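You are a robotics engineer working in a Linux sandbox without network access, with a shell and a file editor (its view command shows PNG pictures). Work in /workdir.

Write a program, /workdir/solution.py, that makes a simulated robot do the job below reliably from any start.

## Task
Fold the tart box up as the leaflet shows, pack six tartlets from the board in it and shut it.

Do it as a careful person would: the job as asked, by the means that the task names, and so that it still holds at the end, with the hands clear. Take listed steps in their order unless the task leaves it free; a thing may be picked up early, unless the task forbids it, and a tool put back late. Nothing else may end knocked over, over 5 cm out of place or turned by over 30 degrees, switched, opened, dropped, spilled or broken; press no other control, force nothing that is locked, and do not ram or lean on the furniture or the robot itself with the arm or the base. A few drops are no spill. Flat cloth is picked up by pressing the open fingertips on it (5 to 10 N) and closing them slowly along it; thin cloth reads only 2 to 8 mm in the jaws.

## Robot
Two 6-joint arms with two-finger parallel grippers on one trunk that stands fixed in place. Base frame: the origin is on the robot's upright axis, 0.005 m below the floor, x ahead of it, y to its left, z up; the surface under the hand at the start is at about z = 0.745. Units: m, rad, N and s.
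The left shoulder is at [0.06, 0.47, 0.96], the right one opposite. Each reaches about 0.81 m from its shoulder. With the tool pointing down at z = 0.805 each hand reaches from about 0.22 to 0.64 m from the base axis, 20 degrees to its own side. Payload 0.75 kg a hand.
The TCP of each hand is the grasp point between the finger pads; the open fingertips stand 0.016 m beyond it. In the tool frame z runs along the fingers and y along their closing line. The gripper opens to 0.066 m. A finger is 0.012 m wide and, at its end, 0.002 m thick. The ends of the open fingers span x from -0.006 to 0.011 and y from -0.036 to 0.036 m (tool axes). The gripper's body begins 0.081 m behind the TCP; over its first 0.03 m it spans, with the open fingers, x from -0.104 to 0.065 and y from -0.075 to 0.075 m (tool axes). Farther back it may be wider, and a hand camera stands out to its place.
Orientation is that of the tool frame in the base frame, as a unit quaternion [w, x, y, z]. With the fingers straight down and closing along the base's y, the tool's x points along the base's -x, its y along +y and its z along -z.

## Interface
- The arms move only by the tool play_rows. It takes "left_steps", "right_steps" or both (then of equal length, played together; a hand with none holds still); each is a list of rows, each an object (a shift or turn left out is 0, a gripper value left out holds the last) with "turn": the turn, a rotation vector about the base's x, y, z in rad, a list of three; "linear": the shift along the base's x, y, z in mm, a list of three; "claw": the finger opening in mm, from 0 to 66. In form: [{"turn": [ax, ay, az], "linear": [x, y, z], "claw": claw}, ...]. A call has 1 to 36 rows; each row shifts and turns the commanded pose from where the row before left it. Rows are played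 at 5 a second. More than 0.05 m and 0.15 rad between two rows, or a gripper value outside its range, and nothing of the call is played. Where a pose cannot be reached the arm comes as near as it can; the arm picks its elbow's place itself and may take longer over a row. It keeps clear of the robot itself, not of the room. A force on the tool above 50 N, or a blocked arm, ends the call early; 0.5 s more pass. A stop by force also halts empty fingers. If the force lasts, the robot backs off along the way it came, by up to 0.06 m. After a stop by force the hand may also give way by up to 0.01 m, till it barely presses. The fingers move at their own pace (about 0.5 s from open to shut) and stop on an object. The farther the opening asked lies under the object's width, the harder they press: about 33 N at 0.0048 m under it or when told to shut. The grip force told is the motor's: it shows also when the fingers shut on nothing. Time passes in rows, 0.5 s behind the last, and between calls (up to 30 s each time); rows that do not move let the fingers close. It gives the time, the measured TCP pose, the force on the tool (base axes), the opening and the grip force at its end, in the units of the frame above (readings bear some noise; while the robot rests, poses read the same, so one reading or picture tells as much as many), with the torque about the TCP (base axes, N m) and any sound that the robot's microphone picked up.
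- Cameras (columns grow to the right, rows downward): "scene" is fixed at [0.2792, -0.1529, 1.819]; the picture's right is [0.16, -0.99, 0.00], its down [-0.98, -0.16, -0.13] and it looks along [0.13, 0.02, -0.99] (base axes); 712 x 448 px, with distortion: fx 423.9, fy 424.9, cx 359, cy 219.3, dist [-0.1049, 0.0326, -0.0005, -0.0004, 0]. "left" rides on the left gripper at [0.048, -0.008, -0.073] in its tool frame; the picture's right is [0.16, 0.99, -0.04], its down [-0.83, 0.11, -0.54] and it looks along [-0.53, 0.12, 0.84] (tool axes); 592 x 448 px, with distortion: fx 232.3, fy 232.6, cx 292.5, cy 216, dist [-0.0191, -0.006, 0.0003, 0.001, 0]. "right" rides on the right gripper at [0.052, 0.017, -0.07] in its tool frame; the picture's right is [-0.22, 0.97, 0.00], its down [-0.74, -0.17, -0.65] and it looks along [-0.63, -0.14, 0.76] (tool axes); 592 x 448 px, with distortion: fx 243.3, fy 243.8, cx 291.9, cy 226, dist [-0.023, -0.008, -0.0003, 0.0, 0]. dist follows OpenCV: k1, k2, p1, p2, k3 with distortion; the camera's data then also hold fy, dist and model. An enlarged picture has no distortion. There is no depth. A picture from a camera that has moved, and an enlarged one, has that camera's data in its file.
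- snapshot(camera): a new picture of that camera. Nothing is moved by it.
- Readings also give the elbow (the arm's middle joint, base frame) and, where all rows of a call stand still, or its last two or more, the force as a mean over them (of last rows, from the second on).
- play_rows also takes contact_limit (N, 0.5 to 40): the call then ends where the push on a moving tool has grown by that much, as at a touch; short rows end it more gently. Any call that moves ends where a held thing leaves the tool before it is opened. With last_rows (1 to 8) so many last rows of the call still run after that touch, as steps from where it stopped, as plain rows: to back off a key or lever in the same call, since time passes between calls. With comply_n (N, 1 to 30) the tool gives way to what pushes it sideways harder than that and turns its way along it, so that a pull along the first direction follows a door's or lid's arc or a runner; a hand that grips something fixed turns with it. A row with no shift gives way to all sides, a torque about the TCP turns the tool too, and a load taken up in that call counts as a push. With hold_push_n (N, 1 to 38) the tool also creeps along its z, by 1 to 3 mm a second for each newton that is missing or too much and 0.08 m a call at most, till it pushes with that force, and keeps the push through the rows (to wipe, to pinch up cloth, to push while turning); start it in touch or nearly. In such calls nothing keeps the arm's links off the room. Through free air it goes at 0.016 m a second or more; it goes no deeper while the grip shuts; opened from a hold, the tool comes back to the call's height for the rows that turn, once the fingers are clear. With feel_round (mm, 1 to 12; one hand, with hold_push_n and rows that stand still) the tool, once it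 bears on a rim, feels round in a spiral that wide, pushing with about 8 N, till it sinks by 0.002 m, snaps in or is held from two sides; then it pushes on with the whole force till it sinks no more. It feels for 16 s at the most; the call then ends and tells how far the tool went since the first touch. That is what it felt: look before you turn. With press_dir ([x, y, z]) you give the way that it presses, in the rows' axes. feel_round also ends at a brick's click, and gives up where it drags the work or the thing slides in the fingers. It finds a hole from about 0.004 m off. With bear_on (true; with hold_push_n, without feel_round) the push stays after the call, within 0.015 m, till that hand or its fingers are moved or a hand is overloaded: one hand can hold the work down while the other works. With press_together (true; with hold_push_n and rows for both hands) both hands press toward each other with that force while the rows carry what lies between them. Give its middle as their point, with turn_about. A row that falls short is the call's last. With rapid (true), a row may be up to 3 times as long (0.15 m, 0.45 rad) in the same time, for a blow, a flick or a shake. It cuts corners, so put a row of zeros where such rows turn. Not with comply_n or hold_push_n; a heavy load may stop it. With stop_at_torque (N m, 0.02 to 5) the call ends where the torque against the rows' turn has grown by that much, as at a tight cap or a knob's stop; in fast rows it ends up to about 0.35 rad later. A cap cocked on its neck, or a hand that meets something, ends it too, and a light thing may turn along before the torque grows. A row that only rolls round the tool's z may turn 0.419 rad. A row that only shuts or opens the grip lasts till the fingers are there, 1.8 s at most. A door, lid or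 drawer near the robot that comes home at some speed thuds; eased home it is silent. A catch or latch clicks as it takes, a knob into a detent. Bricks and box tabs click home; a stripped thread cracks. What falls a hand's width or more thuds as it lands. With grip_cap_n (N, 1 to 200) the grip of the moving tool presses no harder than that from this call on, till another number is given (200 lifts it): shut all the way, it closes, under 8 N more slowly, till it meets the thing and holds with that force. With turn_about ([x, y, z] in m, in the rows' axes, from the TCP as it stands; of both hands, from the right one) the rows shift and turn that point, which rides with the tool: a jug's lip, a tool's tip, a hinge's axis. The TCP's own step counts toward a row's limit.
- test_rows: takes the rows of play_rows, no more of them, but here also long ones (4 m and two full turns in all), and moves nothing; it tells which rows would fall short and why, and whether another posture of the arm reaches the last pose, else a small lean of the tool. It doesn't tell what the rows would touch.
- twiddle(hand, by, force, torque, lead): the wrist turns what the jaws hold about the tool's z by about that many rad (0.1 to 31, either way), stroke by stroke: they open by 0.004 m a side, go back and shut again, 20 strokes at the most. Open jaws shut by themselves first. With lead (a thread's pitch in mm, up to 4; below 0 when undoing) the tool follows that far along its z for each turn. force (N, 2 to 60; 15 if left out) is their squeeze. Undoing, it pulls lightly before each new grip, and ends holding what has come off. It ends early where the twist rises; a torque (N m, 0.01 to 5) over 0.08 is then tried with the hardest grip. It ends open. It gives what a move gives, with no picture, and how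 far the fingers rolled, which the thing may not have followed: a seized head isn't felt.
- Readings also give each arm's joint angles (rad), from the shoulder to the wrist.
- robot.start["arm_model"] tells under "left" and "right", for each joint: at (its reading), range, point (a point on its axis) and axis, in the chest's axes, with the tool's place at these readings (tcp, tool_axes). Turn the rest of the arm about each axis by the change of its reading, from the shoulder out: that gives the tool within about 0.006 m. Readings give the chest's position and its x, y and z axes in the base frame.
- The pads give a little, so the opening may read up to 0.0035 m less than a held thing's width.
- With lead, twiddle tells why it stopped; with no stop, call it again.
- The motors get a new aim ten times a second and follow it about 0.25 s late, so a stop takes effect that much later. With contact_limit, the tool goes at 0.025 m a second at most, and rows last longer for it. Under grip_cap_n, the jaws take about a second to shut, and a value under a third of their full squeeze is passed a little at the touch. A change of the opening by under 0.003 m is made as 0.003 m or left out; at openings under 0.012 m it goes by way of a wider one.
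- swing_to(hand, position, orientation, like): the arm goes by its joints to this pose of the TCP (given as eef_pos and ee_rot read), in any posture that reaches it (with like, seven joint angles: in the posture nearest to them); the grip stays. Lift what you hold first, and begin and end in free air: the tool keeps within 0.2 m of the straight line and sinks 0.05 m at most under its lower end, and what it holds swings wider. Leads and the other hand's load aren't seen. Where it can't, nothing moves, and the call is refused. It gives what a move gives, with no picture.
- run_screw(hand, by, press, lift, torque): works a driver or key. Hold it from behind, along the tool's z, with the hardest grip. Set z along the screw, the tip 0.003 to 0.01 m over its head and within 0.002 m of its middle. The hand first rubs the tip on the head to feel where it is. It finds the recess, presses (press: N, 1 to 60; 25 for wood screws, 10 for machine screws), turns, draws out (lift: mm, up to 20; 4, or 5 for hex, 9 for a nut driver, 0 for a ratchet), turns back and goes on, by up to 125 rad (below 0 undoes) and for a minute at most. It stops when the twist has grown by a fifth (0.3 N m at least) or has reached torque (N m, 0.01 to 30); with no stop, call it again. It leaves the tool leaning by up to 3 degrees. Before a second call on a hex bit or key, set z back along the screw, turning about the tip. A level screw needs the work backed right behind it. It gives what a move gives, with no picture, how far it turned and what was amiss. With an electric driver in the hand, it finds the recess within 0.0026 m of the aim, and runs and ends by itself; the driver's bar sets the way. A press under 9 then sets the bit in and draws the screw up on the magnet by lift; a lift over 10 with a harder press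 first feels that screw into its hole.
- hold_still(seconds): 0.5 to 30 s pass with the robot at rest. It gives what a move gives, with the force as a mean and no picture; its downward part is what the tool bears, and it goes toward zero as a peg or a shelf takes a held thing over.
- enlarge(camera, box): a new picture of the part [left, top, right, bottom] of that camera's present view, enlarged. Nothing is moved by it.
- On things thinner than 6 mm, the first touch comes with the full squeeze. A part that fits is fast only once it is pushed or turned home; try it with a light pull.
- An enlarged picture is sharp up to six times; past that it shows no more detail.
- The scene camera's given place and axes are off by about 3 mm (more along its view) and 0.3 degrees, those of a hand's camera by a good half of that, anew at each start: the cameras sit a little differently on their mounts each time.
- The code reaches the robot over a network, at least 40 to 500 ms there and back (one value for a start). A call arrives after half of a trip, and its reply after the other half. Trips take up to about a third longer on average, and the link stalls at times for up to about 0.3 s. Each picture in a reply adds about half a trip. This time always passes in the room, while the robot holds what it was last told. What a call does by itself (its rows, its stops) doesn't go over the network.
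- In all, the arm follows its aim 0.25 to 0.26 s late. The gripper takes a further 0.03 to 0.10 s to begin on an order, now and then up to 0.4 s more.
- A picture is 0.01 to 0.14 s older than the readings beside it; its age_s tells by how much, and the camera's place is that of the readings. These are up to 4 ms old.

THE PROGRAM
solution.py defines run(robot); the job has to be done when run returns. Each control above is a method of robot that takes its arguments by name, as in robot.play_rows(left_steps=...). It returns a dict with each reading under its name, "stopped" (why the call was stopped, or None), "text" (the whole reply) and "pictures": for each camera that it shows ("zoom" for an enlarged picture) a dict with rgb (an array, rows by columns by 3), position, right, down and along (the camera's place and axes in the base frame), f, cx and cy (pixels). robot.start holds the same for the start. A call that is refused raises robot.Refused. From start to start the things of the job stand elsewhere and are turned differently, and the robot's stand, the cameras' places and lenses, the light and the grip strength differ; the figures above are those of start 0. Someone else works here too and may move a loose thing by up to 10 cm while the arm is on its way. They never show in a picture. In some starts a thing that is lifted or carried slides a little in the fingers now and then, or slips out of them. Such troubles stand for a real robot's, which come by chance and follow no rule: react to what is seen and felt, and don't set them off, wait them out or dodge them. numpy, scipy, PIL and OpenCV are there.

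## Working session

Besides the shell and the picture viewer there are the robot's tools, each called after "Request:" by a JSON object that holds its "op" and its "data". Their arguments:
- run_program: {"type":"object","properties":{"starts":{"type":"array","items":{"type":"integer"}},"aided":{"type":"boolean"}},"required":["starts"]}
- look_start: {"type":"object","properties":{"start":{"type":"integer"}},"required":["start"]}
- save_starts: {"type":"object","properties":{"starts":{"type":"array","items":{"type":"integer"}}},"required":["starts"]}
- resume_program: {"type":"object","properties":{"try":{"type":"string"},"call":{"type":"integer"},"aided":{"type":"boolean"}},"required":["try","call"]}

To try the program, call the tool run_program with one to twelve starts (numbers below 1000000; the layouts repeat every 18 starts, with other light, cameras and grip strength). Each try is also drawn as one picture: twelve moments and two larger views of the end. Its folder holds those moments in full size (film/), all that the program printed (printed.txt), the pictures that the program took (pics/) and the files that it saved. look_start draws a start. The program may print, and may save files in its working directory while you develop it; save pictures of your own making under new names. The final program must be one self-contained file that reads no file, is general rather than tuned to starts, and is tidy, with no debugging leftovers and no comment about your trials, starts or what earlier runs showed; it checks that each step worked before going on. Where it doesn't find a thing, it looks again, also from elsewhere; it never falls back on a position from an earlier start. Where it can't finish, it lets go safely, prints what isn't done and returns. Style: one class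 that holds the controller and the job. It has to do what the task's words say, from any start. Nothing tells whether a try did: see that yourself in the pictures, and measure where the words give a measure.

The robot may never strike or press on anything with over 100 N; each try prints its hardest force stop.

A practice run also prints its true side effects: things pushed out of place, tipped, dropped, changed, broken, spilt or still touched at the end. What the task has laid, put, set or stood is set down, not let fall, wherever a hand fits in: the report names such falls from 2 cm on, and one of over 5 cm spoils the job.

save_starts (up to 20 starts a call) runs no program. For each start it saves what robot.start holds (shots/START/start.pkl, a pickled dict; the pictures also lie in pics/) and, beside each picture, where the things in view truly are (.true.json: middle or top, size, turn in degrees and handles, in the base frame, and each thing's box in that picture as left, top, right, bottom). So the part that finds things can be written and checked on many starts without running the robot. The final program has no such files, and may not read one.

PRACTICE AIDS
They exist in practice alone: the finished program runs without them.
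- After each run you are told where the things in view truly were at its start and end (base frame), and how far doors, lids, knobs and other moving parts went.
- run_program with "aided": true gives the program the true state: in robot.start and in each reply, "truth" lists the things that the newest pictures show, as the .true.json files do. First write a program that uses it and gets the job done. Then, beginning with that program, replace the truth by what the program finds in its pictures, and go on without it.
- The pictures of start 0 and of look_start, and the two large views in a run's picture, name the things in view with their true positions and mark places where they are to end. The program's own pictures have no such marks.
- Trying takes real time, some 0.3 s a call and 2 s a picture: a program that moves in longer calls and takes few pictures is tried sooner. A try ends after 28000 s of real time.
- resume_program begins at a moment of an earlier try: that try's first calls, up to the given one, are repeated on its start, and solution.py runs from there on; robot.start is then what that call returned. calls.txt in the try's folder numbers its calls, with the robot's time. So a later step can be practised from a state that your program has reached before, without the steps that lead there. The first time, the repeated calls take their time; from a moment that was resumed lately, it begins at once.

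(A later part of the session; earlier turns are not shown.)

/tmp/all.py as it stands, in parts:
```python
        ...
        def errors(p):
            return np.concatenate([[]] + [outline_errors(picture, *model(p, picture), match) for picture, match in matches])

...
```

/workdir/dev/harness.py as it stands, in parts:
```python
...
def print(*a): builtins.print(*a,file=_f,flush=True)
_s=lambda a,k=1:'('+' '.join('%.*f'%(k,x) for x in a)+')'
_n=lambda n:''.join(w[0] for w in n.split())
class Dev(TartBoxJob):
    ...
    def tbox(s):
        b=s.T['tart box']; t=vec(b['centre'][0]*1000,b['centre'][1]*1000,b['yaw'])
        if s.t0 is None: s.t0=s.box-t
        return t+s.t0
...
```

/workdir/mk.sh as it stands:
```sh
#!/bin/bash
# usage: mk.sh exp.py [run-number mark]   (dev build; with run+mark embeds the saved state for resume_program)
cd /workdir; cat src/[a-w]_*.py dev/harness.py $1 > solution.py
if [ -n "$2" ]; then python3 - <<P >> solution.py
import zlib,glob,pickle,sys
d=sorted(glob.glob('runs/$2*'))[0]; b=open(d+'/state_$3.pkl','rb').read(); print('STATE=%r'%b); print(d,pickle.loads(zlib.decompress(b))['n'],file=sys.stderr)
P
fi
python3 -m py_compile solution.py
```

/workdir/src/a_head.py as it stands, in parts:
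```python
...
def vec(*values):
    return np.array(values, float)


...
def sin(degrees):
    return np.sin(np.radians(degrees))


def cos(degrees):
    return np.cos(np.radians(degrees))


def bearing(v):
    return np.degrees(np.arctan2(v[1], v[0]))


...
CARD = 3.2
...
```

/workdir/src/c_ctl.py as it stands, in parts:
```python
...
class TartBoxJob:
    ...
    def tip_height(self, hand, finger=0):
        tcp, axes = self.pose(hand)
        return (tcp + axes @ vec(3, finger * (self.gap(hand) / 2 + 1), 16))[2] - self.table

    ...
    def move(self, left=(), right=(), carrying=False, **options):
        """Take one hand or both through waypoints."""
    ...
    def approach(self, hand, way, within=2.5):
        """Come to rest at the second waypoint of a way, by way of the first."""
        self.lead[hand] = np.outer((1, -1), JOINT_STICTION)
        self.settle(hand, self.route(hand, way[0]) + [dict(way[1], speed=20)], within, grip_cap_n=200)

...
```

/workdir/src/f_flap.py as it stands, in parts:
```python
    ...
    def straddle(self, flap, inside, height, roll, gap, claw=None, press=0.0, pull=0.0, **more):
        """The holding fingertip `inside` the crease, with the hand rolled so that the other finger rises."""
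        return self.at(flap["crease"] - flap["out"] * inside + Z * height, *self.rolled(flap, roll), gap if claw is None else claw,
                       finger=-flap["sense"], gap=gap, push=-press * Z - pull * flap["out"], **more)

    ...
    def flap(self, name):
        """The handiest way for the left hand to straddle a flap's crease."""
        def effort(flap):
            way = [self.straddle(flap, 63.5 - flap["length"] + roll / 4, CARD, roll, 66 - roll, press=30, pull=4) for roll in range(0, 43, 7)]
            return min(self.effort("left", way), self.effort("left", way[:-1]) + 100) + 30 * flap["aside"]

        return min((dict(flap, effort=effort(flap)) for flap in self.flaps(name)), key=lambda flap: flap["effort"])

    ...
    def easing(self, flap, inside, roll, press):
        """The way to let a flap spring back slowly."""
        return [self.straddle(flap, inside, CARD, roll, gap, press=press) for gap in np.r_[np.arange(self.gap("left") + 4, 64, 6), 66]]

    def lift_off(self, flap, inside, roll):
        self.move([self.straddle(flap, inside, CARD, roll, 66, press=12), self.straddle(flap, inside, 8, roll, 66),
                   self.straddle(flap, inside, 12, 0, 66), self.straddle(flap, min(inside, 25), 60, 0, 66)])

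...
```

```bash
cd /workdir && cat src/i_pack.py src/j_shut.py; cat dev/harness.py dev/x1.py
```

```text
    # ---- Packing

    def filling_fit(self, picture, floor, places, margin):
        """A grid around some places, and how well each point fits the round yellow filling of a tartlet standing at this height."""
        low, high = places[:, :2].min(0) - margin, places[:, :2].max(0) + margin
        grid = np.dstack(np.mgrid[low[0]:high[0], low[1]:high[1]])
        view = self.top_view(picture, floor + TARTLET_HEIGHT - 2, grid)
        slope = np.array(np.gradient(cv2.GaussianBlur(np.log(np.maximum(view @ vec(1, 1, -1), 0) + 20), (0, 0), 0.6)))
        offsets = np.mgrid[-25:26, -25:26]
        ring = np.exp(-(np.hypot(*offsets) - FILLING_RADIUS) ** 2 / 0.8)
        inwards = -offsets * ring / ring.sum() / FILLING_RADIUS
        fit = sum(cv2.filter2D(part / (np.hypot(*slope) + 0.02), -1, kernel) for part, kernel in zip(slope, inwards))
        return grid, fit * (cv2.blur(yellowness(view), (25, 25)) > 0.18)

    def find_tartlets(self, picture, floor, places, margin):
        """The tartlets near some places that stand at about this height: x, y and the height of their foot over the table."""
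        grid, fit = self.filling_fit(picture, floor, places, margin)
        peaks = (fit > FILLING_FIT) & (fit == cv2.dilate(fit, np.ones((41, 41))))
        found, eye = grid[peaks][np.argsort(-fit[peaks])], self.camera(picture)[0]
        feet = np.where(self.in_box(found), CARD, BOARD * on_grid(self.board, found))
        return np.c_[found + (found - eye[:2]) * ((floor - feet) / (eye[2] - self.table))[:, None], feet]

    def see_tartlets(self):
        """Map the table anew, and tell where the tartlets stand. Those that the scene camera doesn't show are sought from above."""
        def views():
            for margin in (100, 250):
                yield self.close_up(np.c_[area, np.full(len(area), self.table)], margin), BOARD, area, margin
            yield self.view_from_above(self.box[:2], 190), CARD, area[-1:], 130
            yield self.view_from_above(area.mean(0), 250), BOARD, area, 150

        self.map_table(self.picture("scene"))
        area, tartlets = np.r_[GRID[self.board > 0], [self.box[:2]]], np.zeros((0, 3))
        for view in views():
            for tartlet in self.find_tartlets(*view):
                if (np.linalg.norm(tartlets - tartlet, axis=1) > 30).all():
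                    tartlets = np.r_[tartlets, [tartlet]]
            if len(tartlets) >= len(SEATS):
                break
            print("only", len(tartlets))  # DEV
        tartlets = tartlets[:len(SEATS)]
        for tartlet in tartlets[~self.in_box(tartlets)]:
            self.heights[np.linalg.norm(GRID - tartlet[:2], axis=2) < TARTLET_RADIUS + 10] = tartlet[2] + TARTLET_HEIGHT
        return tartlets

    def in_box(self, places):
        return (abs((places[:, :2] - self.box[:2]) @ self.box_frame()[1][:2, :2]) < (96, 86)).all(1)

    def on_tartlet(self, place, yaw, lean, claw):
        """The fingers on both sides of a tartlet, the hand leaning about the line they close on."""
        axes = about(Z, yaw) @ about(Y, lean) @ tool_axes(-Z, Y)
        return waypoint(place + Z * (self.table + 19) + axes[:, 2] * 9.5, axes, claw, speed=12)

    def plan_transfer(self, tartlets, movable, goal, yaws):
        """The hand, the tartlet and the way of least effort to bring one of the movable tartlets to the goal."""
        def cost(hand, place, yaw, lean, claw, others):
            point = self.on_tartlet(place, yaw, lean, claw)
            effort = self.effort(hand, [shifted(point, Z * (CARRY_HEIGHT - place[2])), point])
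            if effort > 100 or self.joints(hand, point["tcp"], point["axes"], JOINT_GIVE) is None:
                return np.inf
            tops = np.c_[tartlets[others] + Z * (self.table + TARTLET_HEIGHT), np.full(others.sum(), TARTLET_RADIUS)]
            return effort + np.interp(finger_room(point, np.r_[tops, rim]), (-20, -2, 3, 10), (600, 60, 15, 0))

        rim, inside, plans = np.c_[self.box_outline(), np.ones(len(RIM_POINT))], self.in_box(tartlets), []
        endings = sorted((cost(hand, goal, yaw, lean, 57, ~(movable & inside)), hand, yaw, lean)
                         for hand in HANDS for yaw in yaws for lean in range(-36, 37, 9))
        for end_cost, hand, yaw, lean in endings:
            if end_cost < min([200] + [plan[0] for plan in plans]):
                for k in np.flatnonzero(movable):
                    opening, others = 58 if inside[k] else 66, np.arange(len(tartlets)) != k
                    passed = (np.linalg.norm(np.linspace(tartlets[k], goal, 40)[:, None] - tartlets[others], axis=2).min(0) < 42).sum()
                    plans += [(end_cost + cost(hand, tartlets[k], yaw + twist, lean, opening, others) + abs(twist) / 20 + 8 * passed,
                               hand, k, yaw, twist, lean, opening) for twist in range(-165, 166, 15)]
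        for total, hand, k, yaw, twist, lean, opening in sorted(plans)[:200]:
            stations = np.r_[[(*tartlets[k], yaw + twist)],
                             np.linspace((*tartlets[k, :2], CARRY_HEIGHT, yaw + twist), (*goal[:2], CARRY_HEIGHT, yaw), 6), [(*goal, yaw)]]
            way = [self.on_tartlet(station[:3], station[3], lean, TARTLET_GRIP) for station in stations]
            if total < 250 + 250 * inside[k] and self.effort(hand, way) < 100:
                print("transfer", hand, round(total), tartlets[k], round(yaw), twist, lean)  # DEV
                return hand, tartlets[k], way, opening
        return None

    def tartlet_offset(self, hand, place):
        """How far from a place the hand's camera sees a tartlet, or None. Its known size gives its height."""
        picture, found = self.picture(hand), []
        for rise in range(-9, 10):
            grid, fit = self.filling_fit(picture, place[2] + rise, place[None], 42)
            fit *= np.linalg.norm(grid - place[:2], axis=2) < 16
            found.append((fit.max(), *(grid.reshape(-1, 2)[fit.argmax()] - place[:2]), rise))
        print("offset", np.round(max(found), 2).round(1).tolist())  # DEV
        return np.array(max(found)[1:]) if max(found)[0] > FILLING_FIT else None

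    def holds_tartlet(self, hand):
        tcp, axes = self.pose(hand)
        middle, ring = tcp + axes @ vec(3, 0, 7.5), np.c_[cos(np.arange(0, 360, 20)), sin(np.arange(0, 360, 20))]
        view = self.top_view(self.picture(hand), middle[2] - self.table, middle[:2] + np.multiply.outer((4, 8, 12), ring))
        print("holds", np.percentile(yellowness(view) * 100, (10, 50)).round(), round(self.gap(hand), 1), self.reading[hand + "_grip_force"])  # DEV
        return self.reading[hand + "_grip_force"] > 0.6 or np.median(yellowness(view)) > 0.21

    def bring(self, hand, way):
        """Move with a tartlet. So light a grip is at times felt as lost, so the camera decides whether it is."""
        for _ in range(6):
            try:
                self.settle(hand, way, 2.5, carrying=True)
                return True
            except Trouble:
                if not self.holds_tartlet(hand):
                    return False
                way = way[np.argmin([np.linalg.norm(point["tcp"] - self.pose(hand)[0]) for point in way]):]
        self.settle(hand, way, 2.5)
        return True

    def transfer(self, hand, tartlet, way, opening, aside=np.zeros(3)):
        """Carry a tartlet along a way, low and lightly held, and tell whether it got there.

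        It comes down `aside` of its goal, clear of its neighbours, and is then eased over.
        """
        self.approach(hand, [dict(way[1], claw=opening)] * 2)
        offset = self.tartlet_offset(hand, tartlet)
        if offset is None:
            return False
        way = [shifted(point, offset if k < 2 else offset * Z) for k, point in enumerate(way)]
        grasp, down = way[0], way[-1]
        self.settle(hand, [shifted(grasp, Z * 20, claw=opening)], 2.5)
        self.settle(hand, [dict(grasp, claw=opening)], 2.5)
        self.move(**{hand: [grasp] * 8}, grip_cap_n=2)
        held = (self.bring(hand, [shifted(grasp, Z * 12, speed=5)]) and self.holds_tartlet(hand)
                and self.bring(hand, [*way[1:-2], shifted(way[-2], aside), shifted(down, aside + Z * 28)]) and self.holds_tartlet(hand)
                and self.bring(hand, [shifted(down, aside + Z * 5), shifted(down, Z * 4, speed=4)]))
        if held:
            self.move(**{hand: [dict(down, speed=2)]})
        released = dict(self.here(hand), claw=57)
        self.move(**{hand: [released] * 5})
        self.move(**{hand: [shifted(released, Z * 14, speed=4), self.aloft(hand, released)]})
        return held

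    def pass_on(self, tartlets, movable):
        """Set a tartlet down on the part of the board that the other hand reaches."""
        spots = GRID[depth_in(self.board) > 34]
        spots = spots[(np.linalg.norm(spots[:, None] - tartlets[:, :2], axis=2) > 66).all(1)]
        for spot in spots[np.linalg.norm(spots - SHOULDER["left"][:2], axis=1).argsort()][:200:20]:
            plan = self.plan_transfer(tartlets, movable, np.r_[spot, BOARD], range(0, 360, 30))
            if plan:
                self.transfer(*plan)
                self.park(plan[0])
                return
        raise Trouble("no tartlet is in reach")

    def pack(self):
        """Fill the seats. Only a tartlet that was set down counts; one that slipped into the box is taken up again."""
        if not self.filled.any():
            self.carry("packing")
        for _ in range(20):
            self.look({"back wall": 4})
            tartlets = self.see_tartlets()
            origin, axes = self.box_frame()
            seats = origin * (1, 1, 0) + SEATS @ axes.T
            seated = np.linalg.norm(tartlets[:, None] - seats, axis=2) < 16
            self.filled &= seated.any(0)
            if self.filled.all() or len(tartlets) != 6: print("tarts", ((tartlets - origin) @ axes)[self.in_box(tartlets), :2].round().astype(int).tolist(), len(tartlets))  # DEV
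            if self.filled.all():
                return
            seat, loose = self.filled.argmin(), ~seated[:, self.filled].any(1)
            astray = loose & self.in_box(tartlets)
            plan = self.plan_transfer(tartlets, astray if astray.any() else loose, seats[seat], self.box[2] + vec(0, 180))
            if plan:
                self.filled[seat] = self.transfer(*plan, axes @ X * 6 * np.sign(SEATS[seat, 0]))
                self.park(plan[0])
            else:
                self.pass_on(tartlets, loose)
        raise Trouble("the tartlets are not all in the box")

    # ---- Shutting

    def lengthwise(self, hold, place, lean, gap=0.0, finger=0, push=(0, 0), speed=10):
        """The front (-1) or rear (1) fingertip at a place (y, z) over the box's middle line, the hand leaning backwards."""
        sense, aside = hold
        along = (-Y * sin(lean) - Z * cos(lean)) * cos(aside) + X * sin(aside)
        return dict(self.at(vec(0, *place), along, (Y * cos(lean) - Z * sin(lean)) * sense, gap, finger=finger * sense, speed=speed,
                            push=vec(0, *push)), hold=hold, lean=lean)

    def backing(self, hold):
        """The left hand's way from the lid to behind the back wall."""
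        return [self.lengthwise(hold, (y, z), lean) for y, z, lean in ((10, 120, 45), (112, 75, 25), (106, 28, 10), (94, 28, 10))]

    def lower_lid(self):
        """The right hand holds the box while the left swings the back wall up and the lid over."""
        def pressing(hold, above, span=110, gap=0):
            return self.lengthwise(hold, on_lid(above, span), 45, gap, -1, -2 * vec(sin(above), cos(above)))

        def swing(hold):
            under = (383, 60, 24), (343, 30, 24), (243, 50, 24), (223, 54, 36), (203, 58, 48), (183, 62, 60), (163, 60, 66), (135, 57, 66)
            over = (84, 75, 50), (76, 95, 30), (67, 110, 10), (58, 110, 0), (49, 110, 0), (28, 110, 0)
            return [self.lengthwise(hold, (y, z), 45, gap, 1) for y, z, gap in under] + [pressing(hold, *step) for step in over]

        grip = self.hold_box()
        self.look()
        way = self.best_ways(left=[swing(hold) + self.backing(hold) for hold in LID_HOLDS])[:-5]
        hold = way[0]["hold"]
        self.follow("left", way, within=3)
        self.release_box(grip)
        # A box that slides ahead under the finger leaves its back wall leaning; the finger then follows it.
        for above in (28, 22, 18):
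            self.move([pressing(hold, above + 10), pressing(hold, above)])
            self.angles.update({"back wall": 90, "lid": 90 - above})
            self.look(LID_ANGLES)
            if self.angles["back wall"] > 86:
                break
        return hold

    def tuck_lid_flap(self, behind):
        """The right hand takes the lid over by its front crease and folds the flap in, while the left backs the box."""
        def right(place, push=0.0):
            return self.lengthwise(way[0]["hold"], place, way[0]["lean"], way[0]["claw"], -1, (push, -2), speed=4)

        def left(push=0.0):
            return self.lengthwise(behind, (94, 28), 10, push=(-push, 0), speed=4)

        def tucked(span):
            pushes, angles = np.linspace((0, flap), (6, 105), 8).T
            self.move([left(push) for push in pushes], [right(on_lid_flap(25, angle, span), push) for angle, push in zip(angles, pushes)])
            for push in (6, 8, 11, 15):
                self.move([left(push)] * 2, [right(on_lid_flap(25, 105, span), push)] * 2)
                short = self.lag("right")[1] - self.lag("left")[1]
                print("tuck", push, self.lag("right") - self.lag("left"))  # DEV
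                if short < 2:
                    break
            if short < -6 - push:
                raise Trouble("the finger has lost the lid's flap")
            if short < 5:
                self.move(right=[right(on_lid_flap(above, 103, span), push - 1) for above in (21, 18, 15, 13)])
            return short < 5 and self.lag("right")[2] > -6

        way = self.best_ways(right=[
            [self.lengthwise((sense, aside), on_lid_flap(above, 62), -lean, 33 / (sin(lean) + 0.3 * cos(lean)) - 2, -1) for above in (50, 40, 25, 13)]
            for sense in (1, -1) for aside in (0, 12, 24) for lean in (25, 32, 39, 45)])
        self.approach("right", [shifted(point, self.box_frame()[1] @ vec(0, -35, 0)) for point in way])
        self.look({**LID_ANGLES, "lid flap": 15}, ["right"])
        flap = self.angles["lid flap"] + 5
        self.settle("right", [right(on_lid_flap(36, flap))], 2.5)
        self.move(right=[right(on_lid_flap(above, flap)) for above in (30, 25)])
        self.move(self.backing(behind))
        for span in (29, 32, 27):
            if tucked(span):
                break
            self.move([left()], [right(on_lid_flap(above, angle)) for above, angle in ((25, 95), (27, flap), (30, flap - 8))])
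        else:
            raise Trouble("the lid's flap won't go in behind the front wall")
        self.move([left(push) for push in (4, 2, 0)], [right((y, 57), push) for y, push in ((-76, 4), (-77, 2), (-78, 0))])
        self.angles.update({"lid": 79, "lid flap": 98})
        self.look({**LID_ANGLES, "lid flap": 25})
        self.move([self.lengthwise(behind, place, lean) for place, lean in (((106, 30), 10), ((108, 72), 20), (on_lid(22, 105), 35), (on_lid(9, 105), 35))])
        self.move(right=[right((-86, 64)), dict(right((-125, 105)), speed=15)])

    def press_lid(self, behind):
        for above, push in (6, 3), (3, 3), (0, 3), (0, 5), (0, 7), (0, 10), (0, 14):
            self.move([self.lengthwise(behind, on_lid(above, 110), 35, push=(-push / 3, -push), speed=4)] * 2)
            ajar = self.tip_height("left") - on_lid(0, 110)[1]
            if not 0.5 < ajar < 18:
                break
        self.move([self.lengthwise(behind, on_lid(above, 110), 35, speed=4) for above in (0, 8)])

    def lid_is_shut(self):
        """Whether the box's outline is that of a shut box rather than a sprung one, with no tartlets showing."""
        def fit(angles):
            self.angles.update(zip(LID_ANGLES, angles))
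            _, good, bad = self.fit_box([picture], LID_ANGLES)
            print("fit", angles, good, bad)  # DEV
            return good / (good + bad + 20)

        middle = self.box_frame()[0][None]
        picture = self.close_up(np.r_[middle, middle + Z * 130], 170)
        shut = len(self.find_tartlets(picture, CARD, middle, 100)) < 2 and fit(LID_SHUT) > fit(LID_SPRUNG)
        self.angles.update(zip(LID_ANGLES, LID_SHUT if shut else LID_SPRUNG))
        return shut

    def shut_lid(self):
        if self.angles["lid"] > 20 and self.lid_is_shut():
            way = self.best_ways(left=[[self.lengthwise(hold, on_lid(above, 105), 35) for above in (40, 18)] for hold in LID_HOLDS])
            self.follow("left", way)
            behind = way[0]["hold"]
        else:
            self.look(dict.fromkeys(LID_ANGLES, 12))
            behind = self.lower_lid()
            self.tuck_lid_flap(behind)
        self.press_lid(behind)
        self.park(*HANDS)
        self.call("hold_still", seconds=5)
        if not self.lid_is_shut():
            raise Trouble("the lid springs open")


import zlib, pickle, builtins, traceback, time
np.set_printoptions(suppress=True, linewidth=200, precision=1)
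_f=open('out.txt','w')
def print(*a): builtins.print(*a,file=_f,flush=True)
_s=lambda a,k=1:'('+' '.join('%.*f'%(k,x) for x in a)+')'
_n=lambda n:''.join(w[0] for w in n.split())
class Dev(TartBoxJob):
    def __init__(s,robot):
        s.n=0; s.T={}; s.log=[]; s.tips={h:0 for h in HANDS}; s.shown={}; s.t0=None; s.quiet=False; s.looking=None; s.take(robot.start); super().__init__(robot)
    def take(s,r):
        for t in r.get('truth',[]):
            if t['name']!='tartlet': s.T[t['name'].replace('tart box ','')]=t
        N={t['name']:t for t in r.get('truth',[])}
        if 'tart box lid' in N and 'tart box' in N and 'tart box back wall' not in N:
            b=N['tart box']; d=(np.array(N['tart box lid']['pivot'])-b['centre'])*1000@about(Z,b['yaw']); s.T['back wall']=dict(now=bearing((d[1]-86.5,d[2]-b['tilt']*1.5))-b['tilt'])
        if 'truth' in r: s.fresh=[t['name'].replace('tart box ','') for t in r['truth']]; s.tarts=[t for t in r['truth'] if t['name']=='tartlet']
    def call(s,c,**k):
        s.n+=1; r=super().call(c,**k); s.take(r)
        if c!='snapshot' and c!='enlarge':
            extra=[l for l in r['text'].split('\n') if not l.startswith(('time','left_','right_','chest','left joints','right joints','stops so far','head pan'))]
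            if extra: print('  !!',[e[:200] for e in extra])
        return r
    def tbox(s):
        b=s.T['tart box']; t=vec(b['centre'][0]*1000,b['centre'][1]*1000,b['yaw'])
        if s.t0 is None: s.t0=s.box-t
        return t+s.t0
    def truth(s):
        if not s.T: return ''
        d=s.tbox()-s.box; now={'box':(_s(np.r_[d[:2]@about(Z,s.box[2])[:2,:2],d[2]],0) if abs(d).max()>1.6 else '0')+('tilt%g'%s.T['tart box']['tilt'] if s.T['tart box']['tilt'] else '')}
        now.update({_n(n):'%.0f'%(round(t['now'])+0.) for n,t in s.T.items() if 'now' in t})
        o=' '.join('%s=%s'%kv for kv in now.items() if s.shown.get(kv[0],'0')!=kv[1]); s.shown=now; return o
    def sync(s,box=True):
        s.angles.update({n:t['now'] for n,t in s.T.items() if n in s.angles})
        if box: s.box=s.tbox()
    def move(s,left=(),right=(),**k):
        import sys; fr=sys._getframe(1); n=s.n
        while fr.f_code.co_name in ('settle','travel','follow'): fr=fr.f_back
        tag=fr.f_code.co_name; K=SPLIT.get(tag)
        if K and (not len(left) or not len(right)):
            for i in range(0,max(len(left),len(right)),K): s.move1(tag,left[i:i+K],right[i:i+K],**k)
        else: s.move1(tag,left,right,**k)
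    def move1(s,tag,left,right,**k):
        n=s.n
        try: super().move(left,right,**k)
        finally:
            for h,w in zip(HANDS,(left,right)):
                if len(w): SERVO.append((s.n,tag,h,s.joints(h,*s.wanted[h]),s.motors(h),s.heading[h].copy(),s.lead[h].copy(),s.push[h],s.reading[h+'_contact_force']))
            o='%d %s:'%(s.n,tag); c,B=s.box_frame()
            for h,w in zip(HANDS,(left,right)):
                if not len(w):
                    if tag in SPLIT and s.push[h].any(): o+=' %sF%s'%(h[0],_s(s.reading[h+'_contact_force']@B,0))
                    continue
                p,R=s.pose(h); g=s.gap(h); sd=np.sign(w[-1]['tip'][1]); tp=lambda k:_s((p+R@vec(3,k*(g/2+1),16)-c)@B)
                o+=' %s%s%s F%s g%.1f/%.0f'%(h[0].upper(),tp(sd),tp(-sd) if sd else '',_s(s.reading[h+'_contact_force']@B,0),g,s.reading[h+'_grip_force'])+(' z%s y%s'%(_s(R[:,2]@B,2),_s(R[:,1]@B,2)) if tag in SPLIT else '')
            if s.n>n and not s.quiet and tag not in QUIET: print(o,s.truth())
    def picture(s,camera,reply=None):
        p=super().picture(camera,reply)
        if reply is not s.robot.start: s.log.append(dict(n=s.n,pic={k:v for k,v in p.items() if k not in('smooth','rgb')},png=cv2.imencode('.png',p['rgb'])[1],state=s.state(),look=s.looking,motors={h:s.motors(h) for h in HANDS},gaps={h:s.gap(h) for h in HANDS}))
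        return p
    def state(s): return pickle.loads(pickle.dumps({k:v for k,v in s.__dict__.items() if k not in('overview','robot','log','reading','heights','room','support','board')}))
    def close_up(s,*a):
        p=super().close_up(*a)
        if s.looking and AIDED: s.sync(False)
        return p
    def look(s,*a,**k):
        b=s.box.copy(); an=dict(s.angles); s.looking=(s.n,a,k)
        if AIDED: s.sync(False)
        try: r=super().look(*a,**k)
        finally: s.looking=None
        d=s.box-b
        print('%d look'%s.n,_s(np.r_[d[:2]@about(Z,b[2])[:2,:2],d[2]],0),' '.join('%s~%.0f'%(_n(n),s.angles[n]) for n in dict(a[0] if a else ())),'%d/%d'%s.counts,s.truth())
        if AIDED:
            s.sync(False); d=s.tbox()-s.box
            if abs(d).max()>4: s.sync()
        return r
    def find_blank(s):
        super().find_blank()
        if s.T: s.t0=None; s.tbox()
    def mark(s,name): open('state_%s.pkl'%name,'wb').write(zlib.compress(pickle.dumps({**s.state(),**{k:np.minimum(s.__dict__[k],250).astype(s.__dict__[k].dtype).round() for k in ('heights','support','board') if k in s.__dict__},'stage':name}))); print('== mark',name,s.n,'t=%.0f'%s.reading['time'])
SERVO=[]; SPLIT={}
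QUIET={'calibrate','park','hover','hold_down','approach','lift_off','carry','release_box','hold_box','transfer','bring','hover','bend','crease','fold_front_ear','seat_far_ear','fold_back_ears','raise_back_wall'}
STATE=None; AIDED=True
def run(robot):
    extra=not {'scene','zoom'}&set(robot.start.get('pictures',()))
    if extra: robot.start={**robot.start,**robot.hold_still(seconds=0.5),**robot.snapshot(camera='scene')}
    g=Dev(robot)
    if STATE: g.__dict__.update(pickle.loads(zlib.decompress(STATE))); g.__dict__.pop('room',0); g.n+=2*extra; g.take(robot.start); g.overview=g.picture('scene')
    try: exp(g)
    except Trouble as e: print('TROUBLE',e,[f.name for f in traceback.extract_tb(e.__traceback__)])
    except Exception: print(traceback.format_exc()[-700:])
    finally: g.mark('end'); pickle.dump(g.log,open('log.pkl','wb')); pickle.dump(SERVO,open('servo.pkl','wb'))
AIDED=False
QUIET|={'tuck_lid_flap','lower_lid','let_go','roll_front_wall'}
NAMES='cal sides ears front back packed shut'.split()
def exp(g):
    if not STATE: g.wake(*HANDS)
    k=NAMES.index({'be':'front','flat':'front'}.get(g.stage,g.stage))+1 if STATE else 0
    for n,(what,f) in list(zip(NAMES,g.steps()))[k:]:
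        if not g.attempt(what,f): print('Not done',n); return
        g.mark(n)
```

```bash
cd /workdir && cat st.sh o.sh fl.sh; ls runs | tail -14; grep -n -E "pry|Trouble|mark|edge|goal" runs/122_start207/out.txt | cut -c1-170 | head -90
```

```text
#!/bin/bash
# st.sh run : one-line status per start
for d in /workdir/runs/$1*; do echo "${d##*_}: $(grep -h '^== mark' $d/out.txt | tail -2 | head -1 | cut -d' ' -f3-) | $(grep -h '^TROUBLE\|^Trouble\|held up\|Error\|^REFUSED\|^Not done\|^Packing\|^Shutting' $d/out.txt | sed 's/ (the readings are from after the stop)//; s/; the commanded pose is now the measured one//; s/.run., .exp., //' | cut -c1-${2:-130} | uniq -c | tr -s ' ' | tr '\n' ';')"; done
#!/bin/bash
# o.sh run [tail-lines]
for d in /workdir/runs/$1*; do echo "# $d"; sed 's/ z([^)]*) y([^)]*)//; s/; the commanded pose is now the measured one//' $d/out.txt | tail -n ${2:-200} | cut -c1-${3:-190}; done
#!/bin/bash
# fl.sh run from to : compact log between two patterns
for d in /workdir/runs/$1*; do echo "# ${d##*/}"; sed -n "/$2/,/$3/p" $d/out.txt | grep -v 'left the tool' | sed 's/_front_wall//; s/_inner_wall//; s/_tabs_home//; s/_far_ear//; s/)([^)]*) F/) F/; s/ z([^)]*) y([^)]*)//' | cut -c1-${4:-150}; done
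120_start119
121_start119
122_start200
122_start201
122_start202
122_start203
122_start204
122_start205
122_start206
122_start207
122_start208
122_start209
122_start210
122_start211
5:== mark cal 40 t=70
7:edge rs 64.0 0.003
8:46 pry: L(84.3 0.7 2.3)(143.7 1.2 -0.2) F(9 -4 29) g57.4/15 
9:47 pry: L(84.6 1.0 2.8)(126.7 1.0 27.8) F(7 -4 26) g47.0/0 
10:48 pry: L(83.7 2.2 2.8)(140.5 2.3 36.6) F(4 -2 18) g64.1/0 
12:edge rs 93.0 0.003
13:55 pry: L(83.2 -0.3 2.7)(143.3 0.2 0.3) F(11 -4 27) g58.2/16 
14:56 pry: L(82.5 0.2 3.0)(123.1 -0.1 26.8) F(8 -6 25) g45.1/0 
15:57 pry: L(81.9 1.1 3.2)(138.6 1.3 37.1) F(1 -2 21) g64.0/0 
17:edge rs 101.0 0.002
18:64 pry: L(83.9 -0.2 2.8)(143.5 0.5 0.3) F(10 -2 33) g57.7/16 
19:65 pry: L(83.7 0.3 3.2)(122.9 0.2 26.2) F(7 -4 24) g43.4/0 
20:66 pry: L(81.9 1.6 3.4)(138.5 1.5 37.3) F(3 -2 19) g64.0/0 
22:edge rs 48.0 0.002
23:73 pry: L(82.3 0.2 3.1)(143.5 0.6 0.5) F(10 -4 28) g59.2/15 
24:74 pry: L(83.1 0.5 3.5)(124.1 0.5 27.5) F(8 -4 27) g45.5/0 
25:75 pry: L(83.3 0.7 3.5)(139.7 1.2 37.2) F(2 -1 22) g63.7/0 
27:edge rs 109.0 0.003
28:82 pry: L(84.2 2.1 3.2)(143.7 2.7 0.6) F(9 -1 29) g57.6/15 
29:83 pry: L(84.9 2.1 3.4)(126.4 2.0 27.9) F(8 -3 25) g46.2/0 
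30:84 pry: L(84.2 2.6 3.6)(140.8 2.9 37.5) F(3 -2 15) g64.0/0 
31:Trouble folding the right side: the right side won't come up
33:edge rs 66.0 0.004
34:edge rs 48.0 0.003
36:edge rs 62.0 0.002
37:100 pry: L(81.2 -1.4 3.1)(143.6 -1.0 0.7) F(10 -6 29) g60.4/14 
38:101 pry: L(83.9 -0.3 3.4)(122.3 -0.3 26.2) F(7 -4 26) g42.7/0 
39:102 pry: L(82.8 0.6 3.8)(139.3 1.1 37.5) F(4 -3 16) g63.8/0 
41:edge rs 43.0 0.003
42:109 pry: L(82.5 -0.1 3.2)(143.4 0.6 0.8) F(10 -7 26) g59.0/14 
43:110 pry: L(84.0 1.4 3.7)(126.1 1.6 28.7) F(8 -3 26) g47.0/0 
44:111 pry: L(83.5 1.6 4.0)(140.1 2.1 37.9) F(4 -4 16) g64.0/0 
46:edge rs 123.0 0.002
47:120 pry: L(83.8 -2.1 3.3)(143.3 -1.6 1.1) F(11 -6 26) g57.5/15 
48:121 pry: L(82.5 0.5 3.5)(122.3 0.4 27.3) F(5 -3 24) g44.3/0 box=(-5 0 1) rs=1
49:122 pry: L(82.0 1.1 3.7)(138.5 1.2 37.4) F(3 -2 15) g63.8/0 
51:edge rs 98.0 0.003
52:130 pry: L(83.2 -1.0 3.1)(143.3 -0.6 0.8) F(10 -5 27) g58.2/15 
53:131 pry: L(84.8 -0.3 3.6)(127.0 -0.1 28.6) F(8 -4 25) g47.0/0 rs=0
54:132 pry: L(84.1 0.1 3.7)(140.7 0.6 37.7) F(4 -5 16) g64.0/0 
56:edge rs 97.0 0.003
57:140 pry: L(82.8 0.2 3.3)(143.3 0.8 0.8) F(8 -2 26) g58.6/14 
58:141 pry: L(85.0 0.6 3.6)(126.9 1.1 28.6) F(7 -3 25) g46.8/0 
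59:142 pry: L(83.9 1.3 3.7)(140.3 1.8 37.6) F(4 -3 13) g63.7/0 
60:Trouble folding the right side: the right side won't come up
62:edge rs 66.0 0.004
63:edge rs 100.0 0.003
65:edge rs 115.0 0.002
66:158 pry: L(82.7 -2.4 3.3)(143.7 -1.9 0.8) F(9 -5 29) g59.0/15 
67:159 pry: L(81.2 -0.7 3.6)(121.5 -0.6 27.5) F(4 -4 24) g44.8/0 rs=1
68:160 pry: L(80.9 -0.3 3.9)(137.4 -0.2 37.6) F(1 -5 16) g63.8/0 
70:edge rs 41.0 0.002
71:167 pry: L(83.5 0.6 3.2)(143.2 1.4 0.7) F(9 -0 27) g57.8/15 
72:168 pry: L(91.0 1.1 3.8)(134.0 1.9 29.6) F(15 -6 22) g48.2/6 rs=37
73:169 pry: L(85.6 2.8 3.1)(152.7 4.0 3.5) F(3 5 32) g65.2/0 rs=13
74:170 pry: L(85.2 2.5 3.0)(140.0 3.3 0.5) F(4 4 33) g52.8/10 rs=16
76:174 pry: L(87.9 2.6 3.9)(116.9 2.6 28.7) F(5 3 24) g36.2/0 box=(-8 -0 -0) rs=75
77:175 pry: L(86.7 2.1 4.0)(137.0 2.4 46.3) F(4 -6 17) g63.7/0 rs=43
79:edge rs 43.0 0.023
80:183 pry: L(69.1 -0.6 3.4)(119.0 -0.4 0.9) F(5 -4 29) g48.0/1 rs=57
81:184 pry: L(72.6 -0.8 3.6)(89.5 -0.8 12.5) F(6 -0 30) g17.2/3 rs=134
82:185 pry: L(71.1 0.1 3.4)(129.5 0.7 34.7) F(1 -1 22) g64.3/0 rs=69
84:edge rs 68.0 0.106
85:goal right side [372.  284.   12.5] [16.8]
88:edge rs 76.0 0.158
89:goal left side [388.  288.   17.5] [16.]
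92:edge ls 89.0 0.003
93:208 pry: L(-80.6 0.8 3.1)(-143.5 1.2 0.4) F(-8 3 35) g61.0/14 
94:209 pry: L(-81.2 -0.2 3.8)(-122.3 -0.4 28.1) F(-6 2 28) g45.8/0 
95:210 pry: L(-81.3 -0.1 3.6)(-138.2 -0.2 37.4) F(3 -4 22) g64.2/0 
97:edge ls 93.0 0.003
98:217 pry: L(-82.0 1.5 3.3)(-143.4 1.7 0.8) F(-8 5 36) g59.4/16 
99:218 pry: L(-83.3 0.8 3.7)(-124.8 0.5 28.5) F(-8 3 29) g46.4/0 
100:219 pry: L(-83.0 0.4 3.8)(-139.1 0.8 37.8) F(2 -2 21) g63.6/0 
102:edge ls 40.0 0.002
103:227 pry: L(-80.3 -0.6 3.2)(-143.3 0.0 0.4) F(-8 1 30) g61.1/15 
104:228 pry: L(-81.6 -1.5 3.6)(-122.6 -1.5 27.9) F(-7 2 28) g45.6/0 
105:229 pry: L(-81.7 -1.7 3.7)(-138.1 -1.3 37.4) F(3 -4 24) g63.7/0 
107:edge ls 38.0 0.003
108:236 pry: L(-82.4 0.4 3.1)(-143.3 1.0 0.5) F(-8 5 38) g59.0/15 
109:237 pry: L(-82.8 -0.1 3.7)(-124.1 -0.2 28.5) F(-7 2 25) g46.2/0 
110:238 pry: L(-82.8 -0.2 3.8)(-138.7 0.1 38.1) F(2 -2 21) g63.6/0 
112:edge ls 89.0 0.003
113:245 pry: L(-82.1 0.6 2.9)(-143.3 1.1 0.5) F(-9 4 32) g59.3/15 
114:246 pry: L(-85.3 -0.4 3.7)(-125.0 -0.3 27.6) F(-7 1 24) g44.4/0 
115:247 pry: L(-85.3 -0.6 4.0)(-141.8 -0.7 38.2) F(0 -3 19) g64.1/0 
116:Trouble folding the left side: the left side won't come up
118:edge ls 18.0 0.004
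119:edge ls 25.0 0.003
121:edge ls 37.0 0.003
```

```bash
cd /workdir && for d in runs/110_* runs/111_* runs/122_*; do python3 - $d <<'P'
import sys,re
d=sys.argv[1]; L=open(d+'/out.txt').read().split('\n')
seq=[];cur=None
out={}
for l in L:
    m=re.match(r'edge (\w+) (\S+) (\S+)',l)
    if m: cur=m[1]; flat=float(m[3])<0.013; first=True
    if ' pry:' in l and first:
        first=False
        if flat: out.setdefault(cur,[]).append(re.search(r'g[\d.]+/(\d+)',l)[1])
print(d[5:],' '.join('%s:%d'%(k,len(v)) for k,v in out.items()), sorted(set(sum(out.values(),[]))))
P
done
```

```text
110_start101  []
110_start102  []
110_start119  []
110_start121  []
110_start127  []
110_start142  []
110_start36  []
110_start38  []
110_start43  []
110_start45  []
110_start47  []
110_start48  []
111_start102 ls:2 rs:2 rlw:2 llw:2 lf:3 ['10', '14', '15', '16', '17', '3']
111_start119 rs:1 ls:1 rlw:1 llw:1 lf:1 ['15', '16']
111_start142 ls:1 rs:1 rlw:1 llw:1 lf:1 ['14', '15', '16']
111_start146 ls:1 rs:1 rlw:1 llw:1 lf:1 ['14', '15']
111_start152 ls:3 rs:2 rlw:2 llw:2 lf:2 ['12', '15', '16']
111_start156 ls:1 rs:1 ['16', '17']
111_start158 rs:1 ls:1 rlw:1 llw:1 lf:1 ['15', '16']
111_start177 ls:1 rs:1 rlw:1 llw:1 lf:1 ['15', '16']
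111_start36 ls:1 rs:1 rlw:1 llw:1 lf:1 ['15', '16', '17']
111_start52 ls:2 rs:1 rlw:1 llw:1 lf:1 ['15', '16']
111_start53 rs:1 ls:1 rlw:1 llw:1 lf:1 ['15', '16']
111_start58 rs:1 ls:1 rlw:1 llw:1 lf:1 ['15']
122_start200 ls:1 rs:1 rlw:1 llw:1 lf:1 ['14', '15', '17', '18']
122_start201 ls:1 rs:1 rlw:1 llw:1 lf:1 ['14', '15', '16']
122_start202 rs:2 ls:3 rlw:1 llw:4 lf:1 ['14', '15', '16']
122_start203 rs:1 ls:1 rlw:1 llw:1 lf:1 ['15', '16']
122_start204 ls:1 rs:1 rlw:1 llw:1 lf:1 ['16', '17']
122_start205 rs:1 ls:1 rlw:1 llw:1 lf:1 ['14', '15']
122_start206 ls:1 rs:1 rlw:1 llw:1 lf:1 ['14', '15']
122_start207 rs:12 ls:31 rlw:3 llw:40 ['13', '14', '15', '16', '4', '5', '6', '7', '8']
122_start208 rs:1 ls:1 ['15']
122_start209 rs:2 ls:2 rlw:3 llw:1 lf:1 ['11', '12', '13', '15', '16']
122_start210 rs:1 ls:1 rlw:1 llw:1 lf:1 ['15']
122_start211 rs:1 ls:1 rlw:1 llw:1 lf:1 ['15', '17']
```

```bash
cd /workdir && for d in runs/122_*; do echo -n "${d##*_}: "; grep -o "g[0-9.]*/[0-9]*" $d/out.txt | cut -d/ -f2 | sort -n | tail -1; done | tr '\n' ' '; echo; grep -n -E "pry|Trouble|mark|edge|goal" runs/122_start207/out.txt | awk -F: '$1>230 && $1<270' | cut -c1-120; grep -n -E "llw" runs/122_start207/out.txt | cut -c1-120 | head -12
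```

```text
start200: 30 start201: 30 start202: 30 start203: 33 start204: 21 start205: 18 start206: 18 start207: 29 start208: 22 start209: 26 start210: 24 start211: 22 
231:486 pry: L(-85.1 -2.1 3.6)(-141.8 -1.4 37.3) F(0 -4 20) g64.0/0 
233:edge ls 79.0 0.003
234:494 pry: L(-83.1 1.4 2.8)(-143.3 1.8 0.1) F(-10 7 33) g58.3/14 
235:495 pry: L(-85.5 0.3 3.7)(-126.8 0.4 28.5) F(-8 2 24) g46.2/0 
236:496 pry: L(-86.3 0.0 3.7)(-142.7 0.5 37.8) F(1 -3 22) g64.0/0 
237:Trouble folding the left side: the left side won't come up
239:edge ls 26.0 0.004
240:edge ls 25.0 0.003
241:goal left side [388.  288.   17.5] [16.]
244:edge ls 39.0 0.003
245:519 pry: L(-80.9 0.9 3.0)(-143.0 1.0 0.3) F(-9 4 34) g60.2/16 
246:520 pry: L(-82.8 -0.1 3.6)(-124.7 -0.1 28.5) F(-6 1 26) g46.7/0 
247:521 pry: L(-83.2 -0.5 3.7)(-139.8 0.1 37.5) F(3 -4 19) g64.0/0 
249:edge ls 42.0 0.003
250:530 pry: L(-82.0 -0.4 2.7)(-143.5 -0.5 -0.1) F(-11 3 30) g59.6/15 
251:531 pry: L(-85.9 -1.2 3.6)(-127.1 -0.8 28.3) F(-9 0 25) g46.0/0 
252:532 pry: L(-86.0 -1.4 3.7)(-142.4 -1.0 37.6) F(-0 -4 23) g63.8/0 
254:edge ls 34.0 0.002
255:541 pry: L(-83.6 0.3 3.0)(-143.3 0.8 0.3) F(-10 6 33) g57.8/15 
256:542 pry: L(-86.6 -0.4 3.7)(-125.9 -0.1 27.3) F(-7 1 23) g43.8/0 
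257:543 pry: L(-86.7 -0.4 3.5)(-143.0 -0.0 37.3) F(-1 -3 21) g63.6/0 
259:edge ls 64.0 0.002
260:552 pry: L(-82.6 1.3 2.9)(-143.5 1.6 0.2) F(-10 7 35) g59.0/15 
261:553 pry: L(-84.7 0.4 3.7)(-124.9 0.8 27.7) F(-6 0 22) g44.8/0 
262:554 pry: L(-84.6 0.5 3.7)(-141.3 1.2 37.9) F(2 -2 20) g64.2/0 
264:edge ls 35.0 0.003
265:564 pry: L(-81.6 1.6 2.9)(-143.2 1.8 0.1) F(-9 5 34) g59.6/15 
266:565 pry: L(-83.9 0.5 3.6)(-123.9 0.4 27.3) F(-5 2 22) g44.5/0 
267:566 pry: L(-84.2 0.3 3.8)(-140.9 0.9 38.2) F(2 -3 17) g64.3/0 
268:Trouble folding the left side: the left side won't come up
364:803 look (0 -0 0) llw~2 484/196 
365:edge llw 61.0 0.002
369:815 look (-0 0 -0) llw~1 474/197 
370:edge llw 125.0 0.002
374:826 look (-0 0 0) llw~1 473/197 
375:edge llw 109.0 0.002
379:838 look (-0 -0 -0) llw~1 477/193 
380:edge llw 106.0 0.002
384:849 look (0 0 -0) llw~2 473/194 
385:edge llw 89.0 0.002
390:863 look (-0 -0 0) llw~3 283/89 
391:edge llw 51.0 0.004
```

```bash
cd /workdir && cat > dev/x4.py <<'E'
AIDED=False
def probe(g,flap,inside,squeeze,pull,dip,press,top=15):
    L,name=flap['length'],flap['name']; g.quiet=True
    opening=min(inside+L+2.5,66)
    g.approach('left',[g.straddle(flap,inside,h,-dip,opening) for h in (75,10)])
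    g.move([g.straddle(flap,inside,CARD,-dip,opening,press=press*k/3,pull=k,speed=5) for k in range(4)])
    g.errors['left'][8]-=0.6*np.clip(g.tip_height('left',-flap['sense'])-CARD,-4,4)
    def rg(a):
        e=vec(inside+L*cos(a),L*sin(a)-2.7); return bearing(e),np.linalg.norm(e)-1
    gap=rg(0)[1]
    g.move([g.straddle(flap,inside,CARD,-dip,gap,gap-12,press,pull-1)]*6,grip_cap_n=squeeze)
    o='%s in%g sq%g pu%g dip%g pr%g: zA%.1f zB%.1f g%.1f/%.0f'%(_n(name),inside,squeeze,pull,dip,press,g.tip_height('left',-flap['sense']),g.tip_height('left',flap['sense']),g.gap('left'),g.reading['left_grip_force'])
    for a in range(4,40,4):
        roll,gap=rg(a)
        g.move([g.straddle(flap,inside,CARD,roll,gap,gap-12,press+4,pull+1)])
        th=g.T[name]['now']; o+=' |%.0f z%.1f g%.1f'%(th,g.tip_height('left',flap['sense'])-L*sin(th),g.gap('left'))
        if th>top or g.reading['left_grip_force']<4: break
    g.move(g.easing(flap,inside,roll,press)); g.lift_off(flap,inside,roll)
    print(o,'rest %.0f'%g.T[name]['now'],_s(g.tbox()-g.box)); g.box=g.tbox()
def exp(g):
    f=g.flap('right side')
    for v in ((16.3,17,7,2.3,30),(16.3,17,7,4,30),(16.3,24,8,2.3,30),(8,17,7,2.8,30),(8,24,8,3.5,30)):
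        probe(g,f,*v)
E
./mk.sh dev/x4.py 122_start207 cal
```

```text
runs/122_start207 40
```

Request:
{"op": "resume_program", "data": {"try": "122_start207", "call": 40, "aided": true}}

```text
start 207: the program ran to its end; ended at 189 s after 47 calls; force stops 0; side effects: none; picture: runs/123_start207/film.png
truly, at the start (base frame, m): tart box middle [0.326, 0.29, 0.748], turned 47.0 degrees; tartlet middle [0.468, -0.172, 0.77], turned -65.0 degrees; tart box inside top [0.325, 0.291, 0.75], turned 47.0 degrees; tartlet middle [0.392, -0.136, 0.77], turned -102.0 degrees; tartlet middle [0.35, 0.015, 0.77], turned 51.0 degrees; tartlet middle [0.444, 0.023, 0.77], turned 145.0 degrees; tartlet middle [0.36, -0.053, 0.77], turned -118.0 degrees; tartlet middle [0.455, -0.051, 0.77], turned -67.0 degrees; board middle [0.42, -0.068, 0.753], turned -177.0 degrees; tart box front wall middle [0.407, 0.214, 0.748], turned to -0.0 degrees (shut 90.0, open 0.0); tart box wall top middle [0.427, 0.196, 0.748], turned to -0.0 degrees (shut 90.0, open 0.0); tart box right front ear middle [0.49, 0.301, 0.748], turned to -0.0 degrees (shut 90.0, open 0.0); tart box right side middle [0.408, 0.378, 0.748], turned to 0.0 degrees (shut 90.0, open 0.0); tart box inner wall middle [0.446, 0.178, 0.748], turned to 0.0 degrees (shut 90.0, open 0.0); box leaflet middle [0.65, 0.335, 0.88], turned -64.0 degrees; tart box left front ear middle [0.327, 0.125, 0.748], turned to -0.0 degrees (shut 90.0, open 0.0)
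truly, at the end (base frame, m): tart box middle [0.322, 0.282, 0.748], turned 49.0 degrees; tartlet middle [0.468, -0.172, 0.77], turned -65.0 degrees; tart box inside top [0.321, 0.284, 0.75], turned 49.0 degrees; tartlet middle [0.392, -0.136, 0.77], turned -102.0 degrees; tartlet middle [0.35, 0.015, 0.77], turned 51.0 degrees; tartlet middle [0.444, 0.023, 0.77], turned 145.0 degrees; tartlet middle [0.36, -0.053, 0.77], turned -118.0 degrees; tartlet middle [0.455, -0.051, 0.77], turned -67.0 degrees; tart box right side middle [0.4, 0.374, 0.75], turned to 3.6 degrees (shut 90.0, open 0.0); tart box right front ear middle [0.486, 0.301, 0.75], turned to 0.0 degrees (shut 90.0, open 0.0); tart box right back ear middle [0.317, 0.445, 0.75], turned to 0.0 degrees (shut 90.0, open 0.0); tart box front wall middle [0.406, 0.211, 0.748], turned to 0.1 degrees (shut 90.0, open 0.0); tart box back wall middle [0.238, 0.354, 0.748], turned to 0.0 degrees (shut 90.0, open 0.0); tart box wall top middle [0.427, 0.193, 0.748], turned to -0.0 degrees (shut 90.0, open 0.0); tart box inner wall middle [0.447, 0.176, 0.748], turned to -0.0 degrees (shut 90.0, open 0.0); box leaflet middle [0.65, 0.335, 0.88], turned -64.0 degrees
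truly, parts that move: tart box front wall turns from 90 (shut) to 0 (open) degrees: -0 at the start, -0 to 0.1 on the way, 0.1 at the end; tart box wall top turns from 90 (shut) to 0 (open) degrees: -0 at the start, -0 to -0 on the way, -0 at the end; tart box right front ear turns from 90 (shut) to 0 (open) degrees: -0 at the start, -0 to -0 on the way, 0 at the end; tart box right side turns from 90 (shut) to 0 (open) degrees: 0 at the start, 0 to 18 on the way, 3.6 at the end; tart box inner wall turns from 90 (shut) to 0 (open) degrees: 0 at the start, 0 to 0 on the way, -0 at the end; tart box left front ear turns from 90 (shut) to 0 (open) degrees: -0 at the start, -0 to -0 on the way, -0 at the end; tart box right lid wing turns from 90 (shut) to 0 (open) degrees: 0 at the start, 0 to 0 on the way, 0 at the end; tart box right back ear turns from 90 (shut) to 0 (open) degrees: 0 at the start, 0 to 0 on the way, 0 at the end
```

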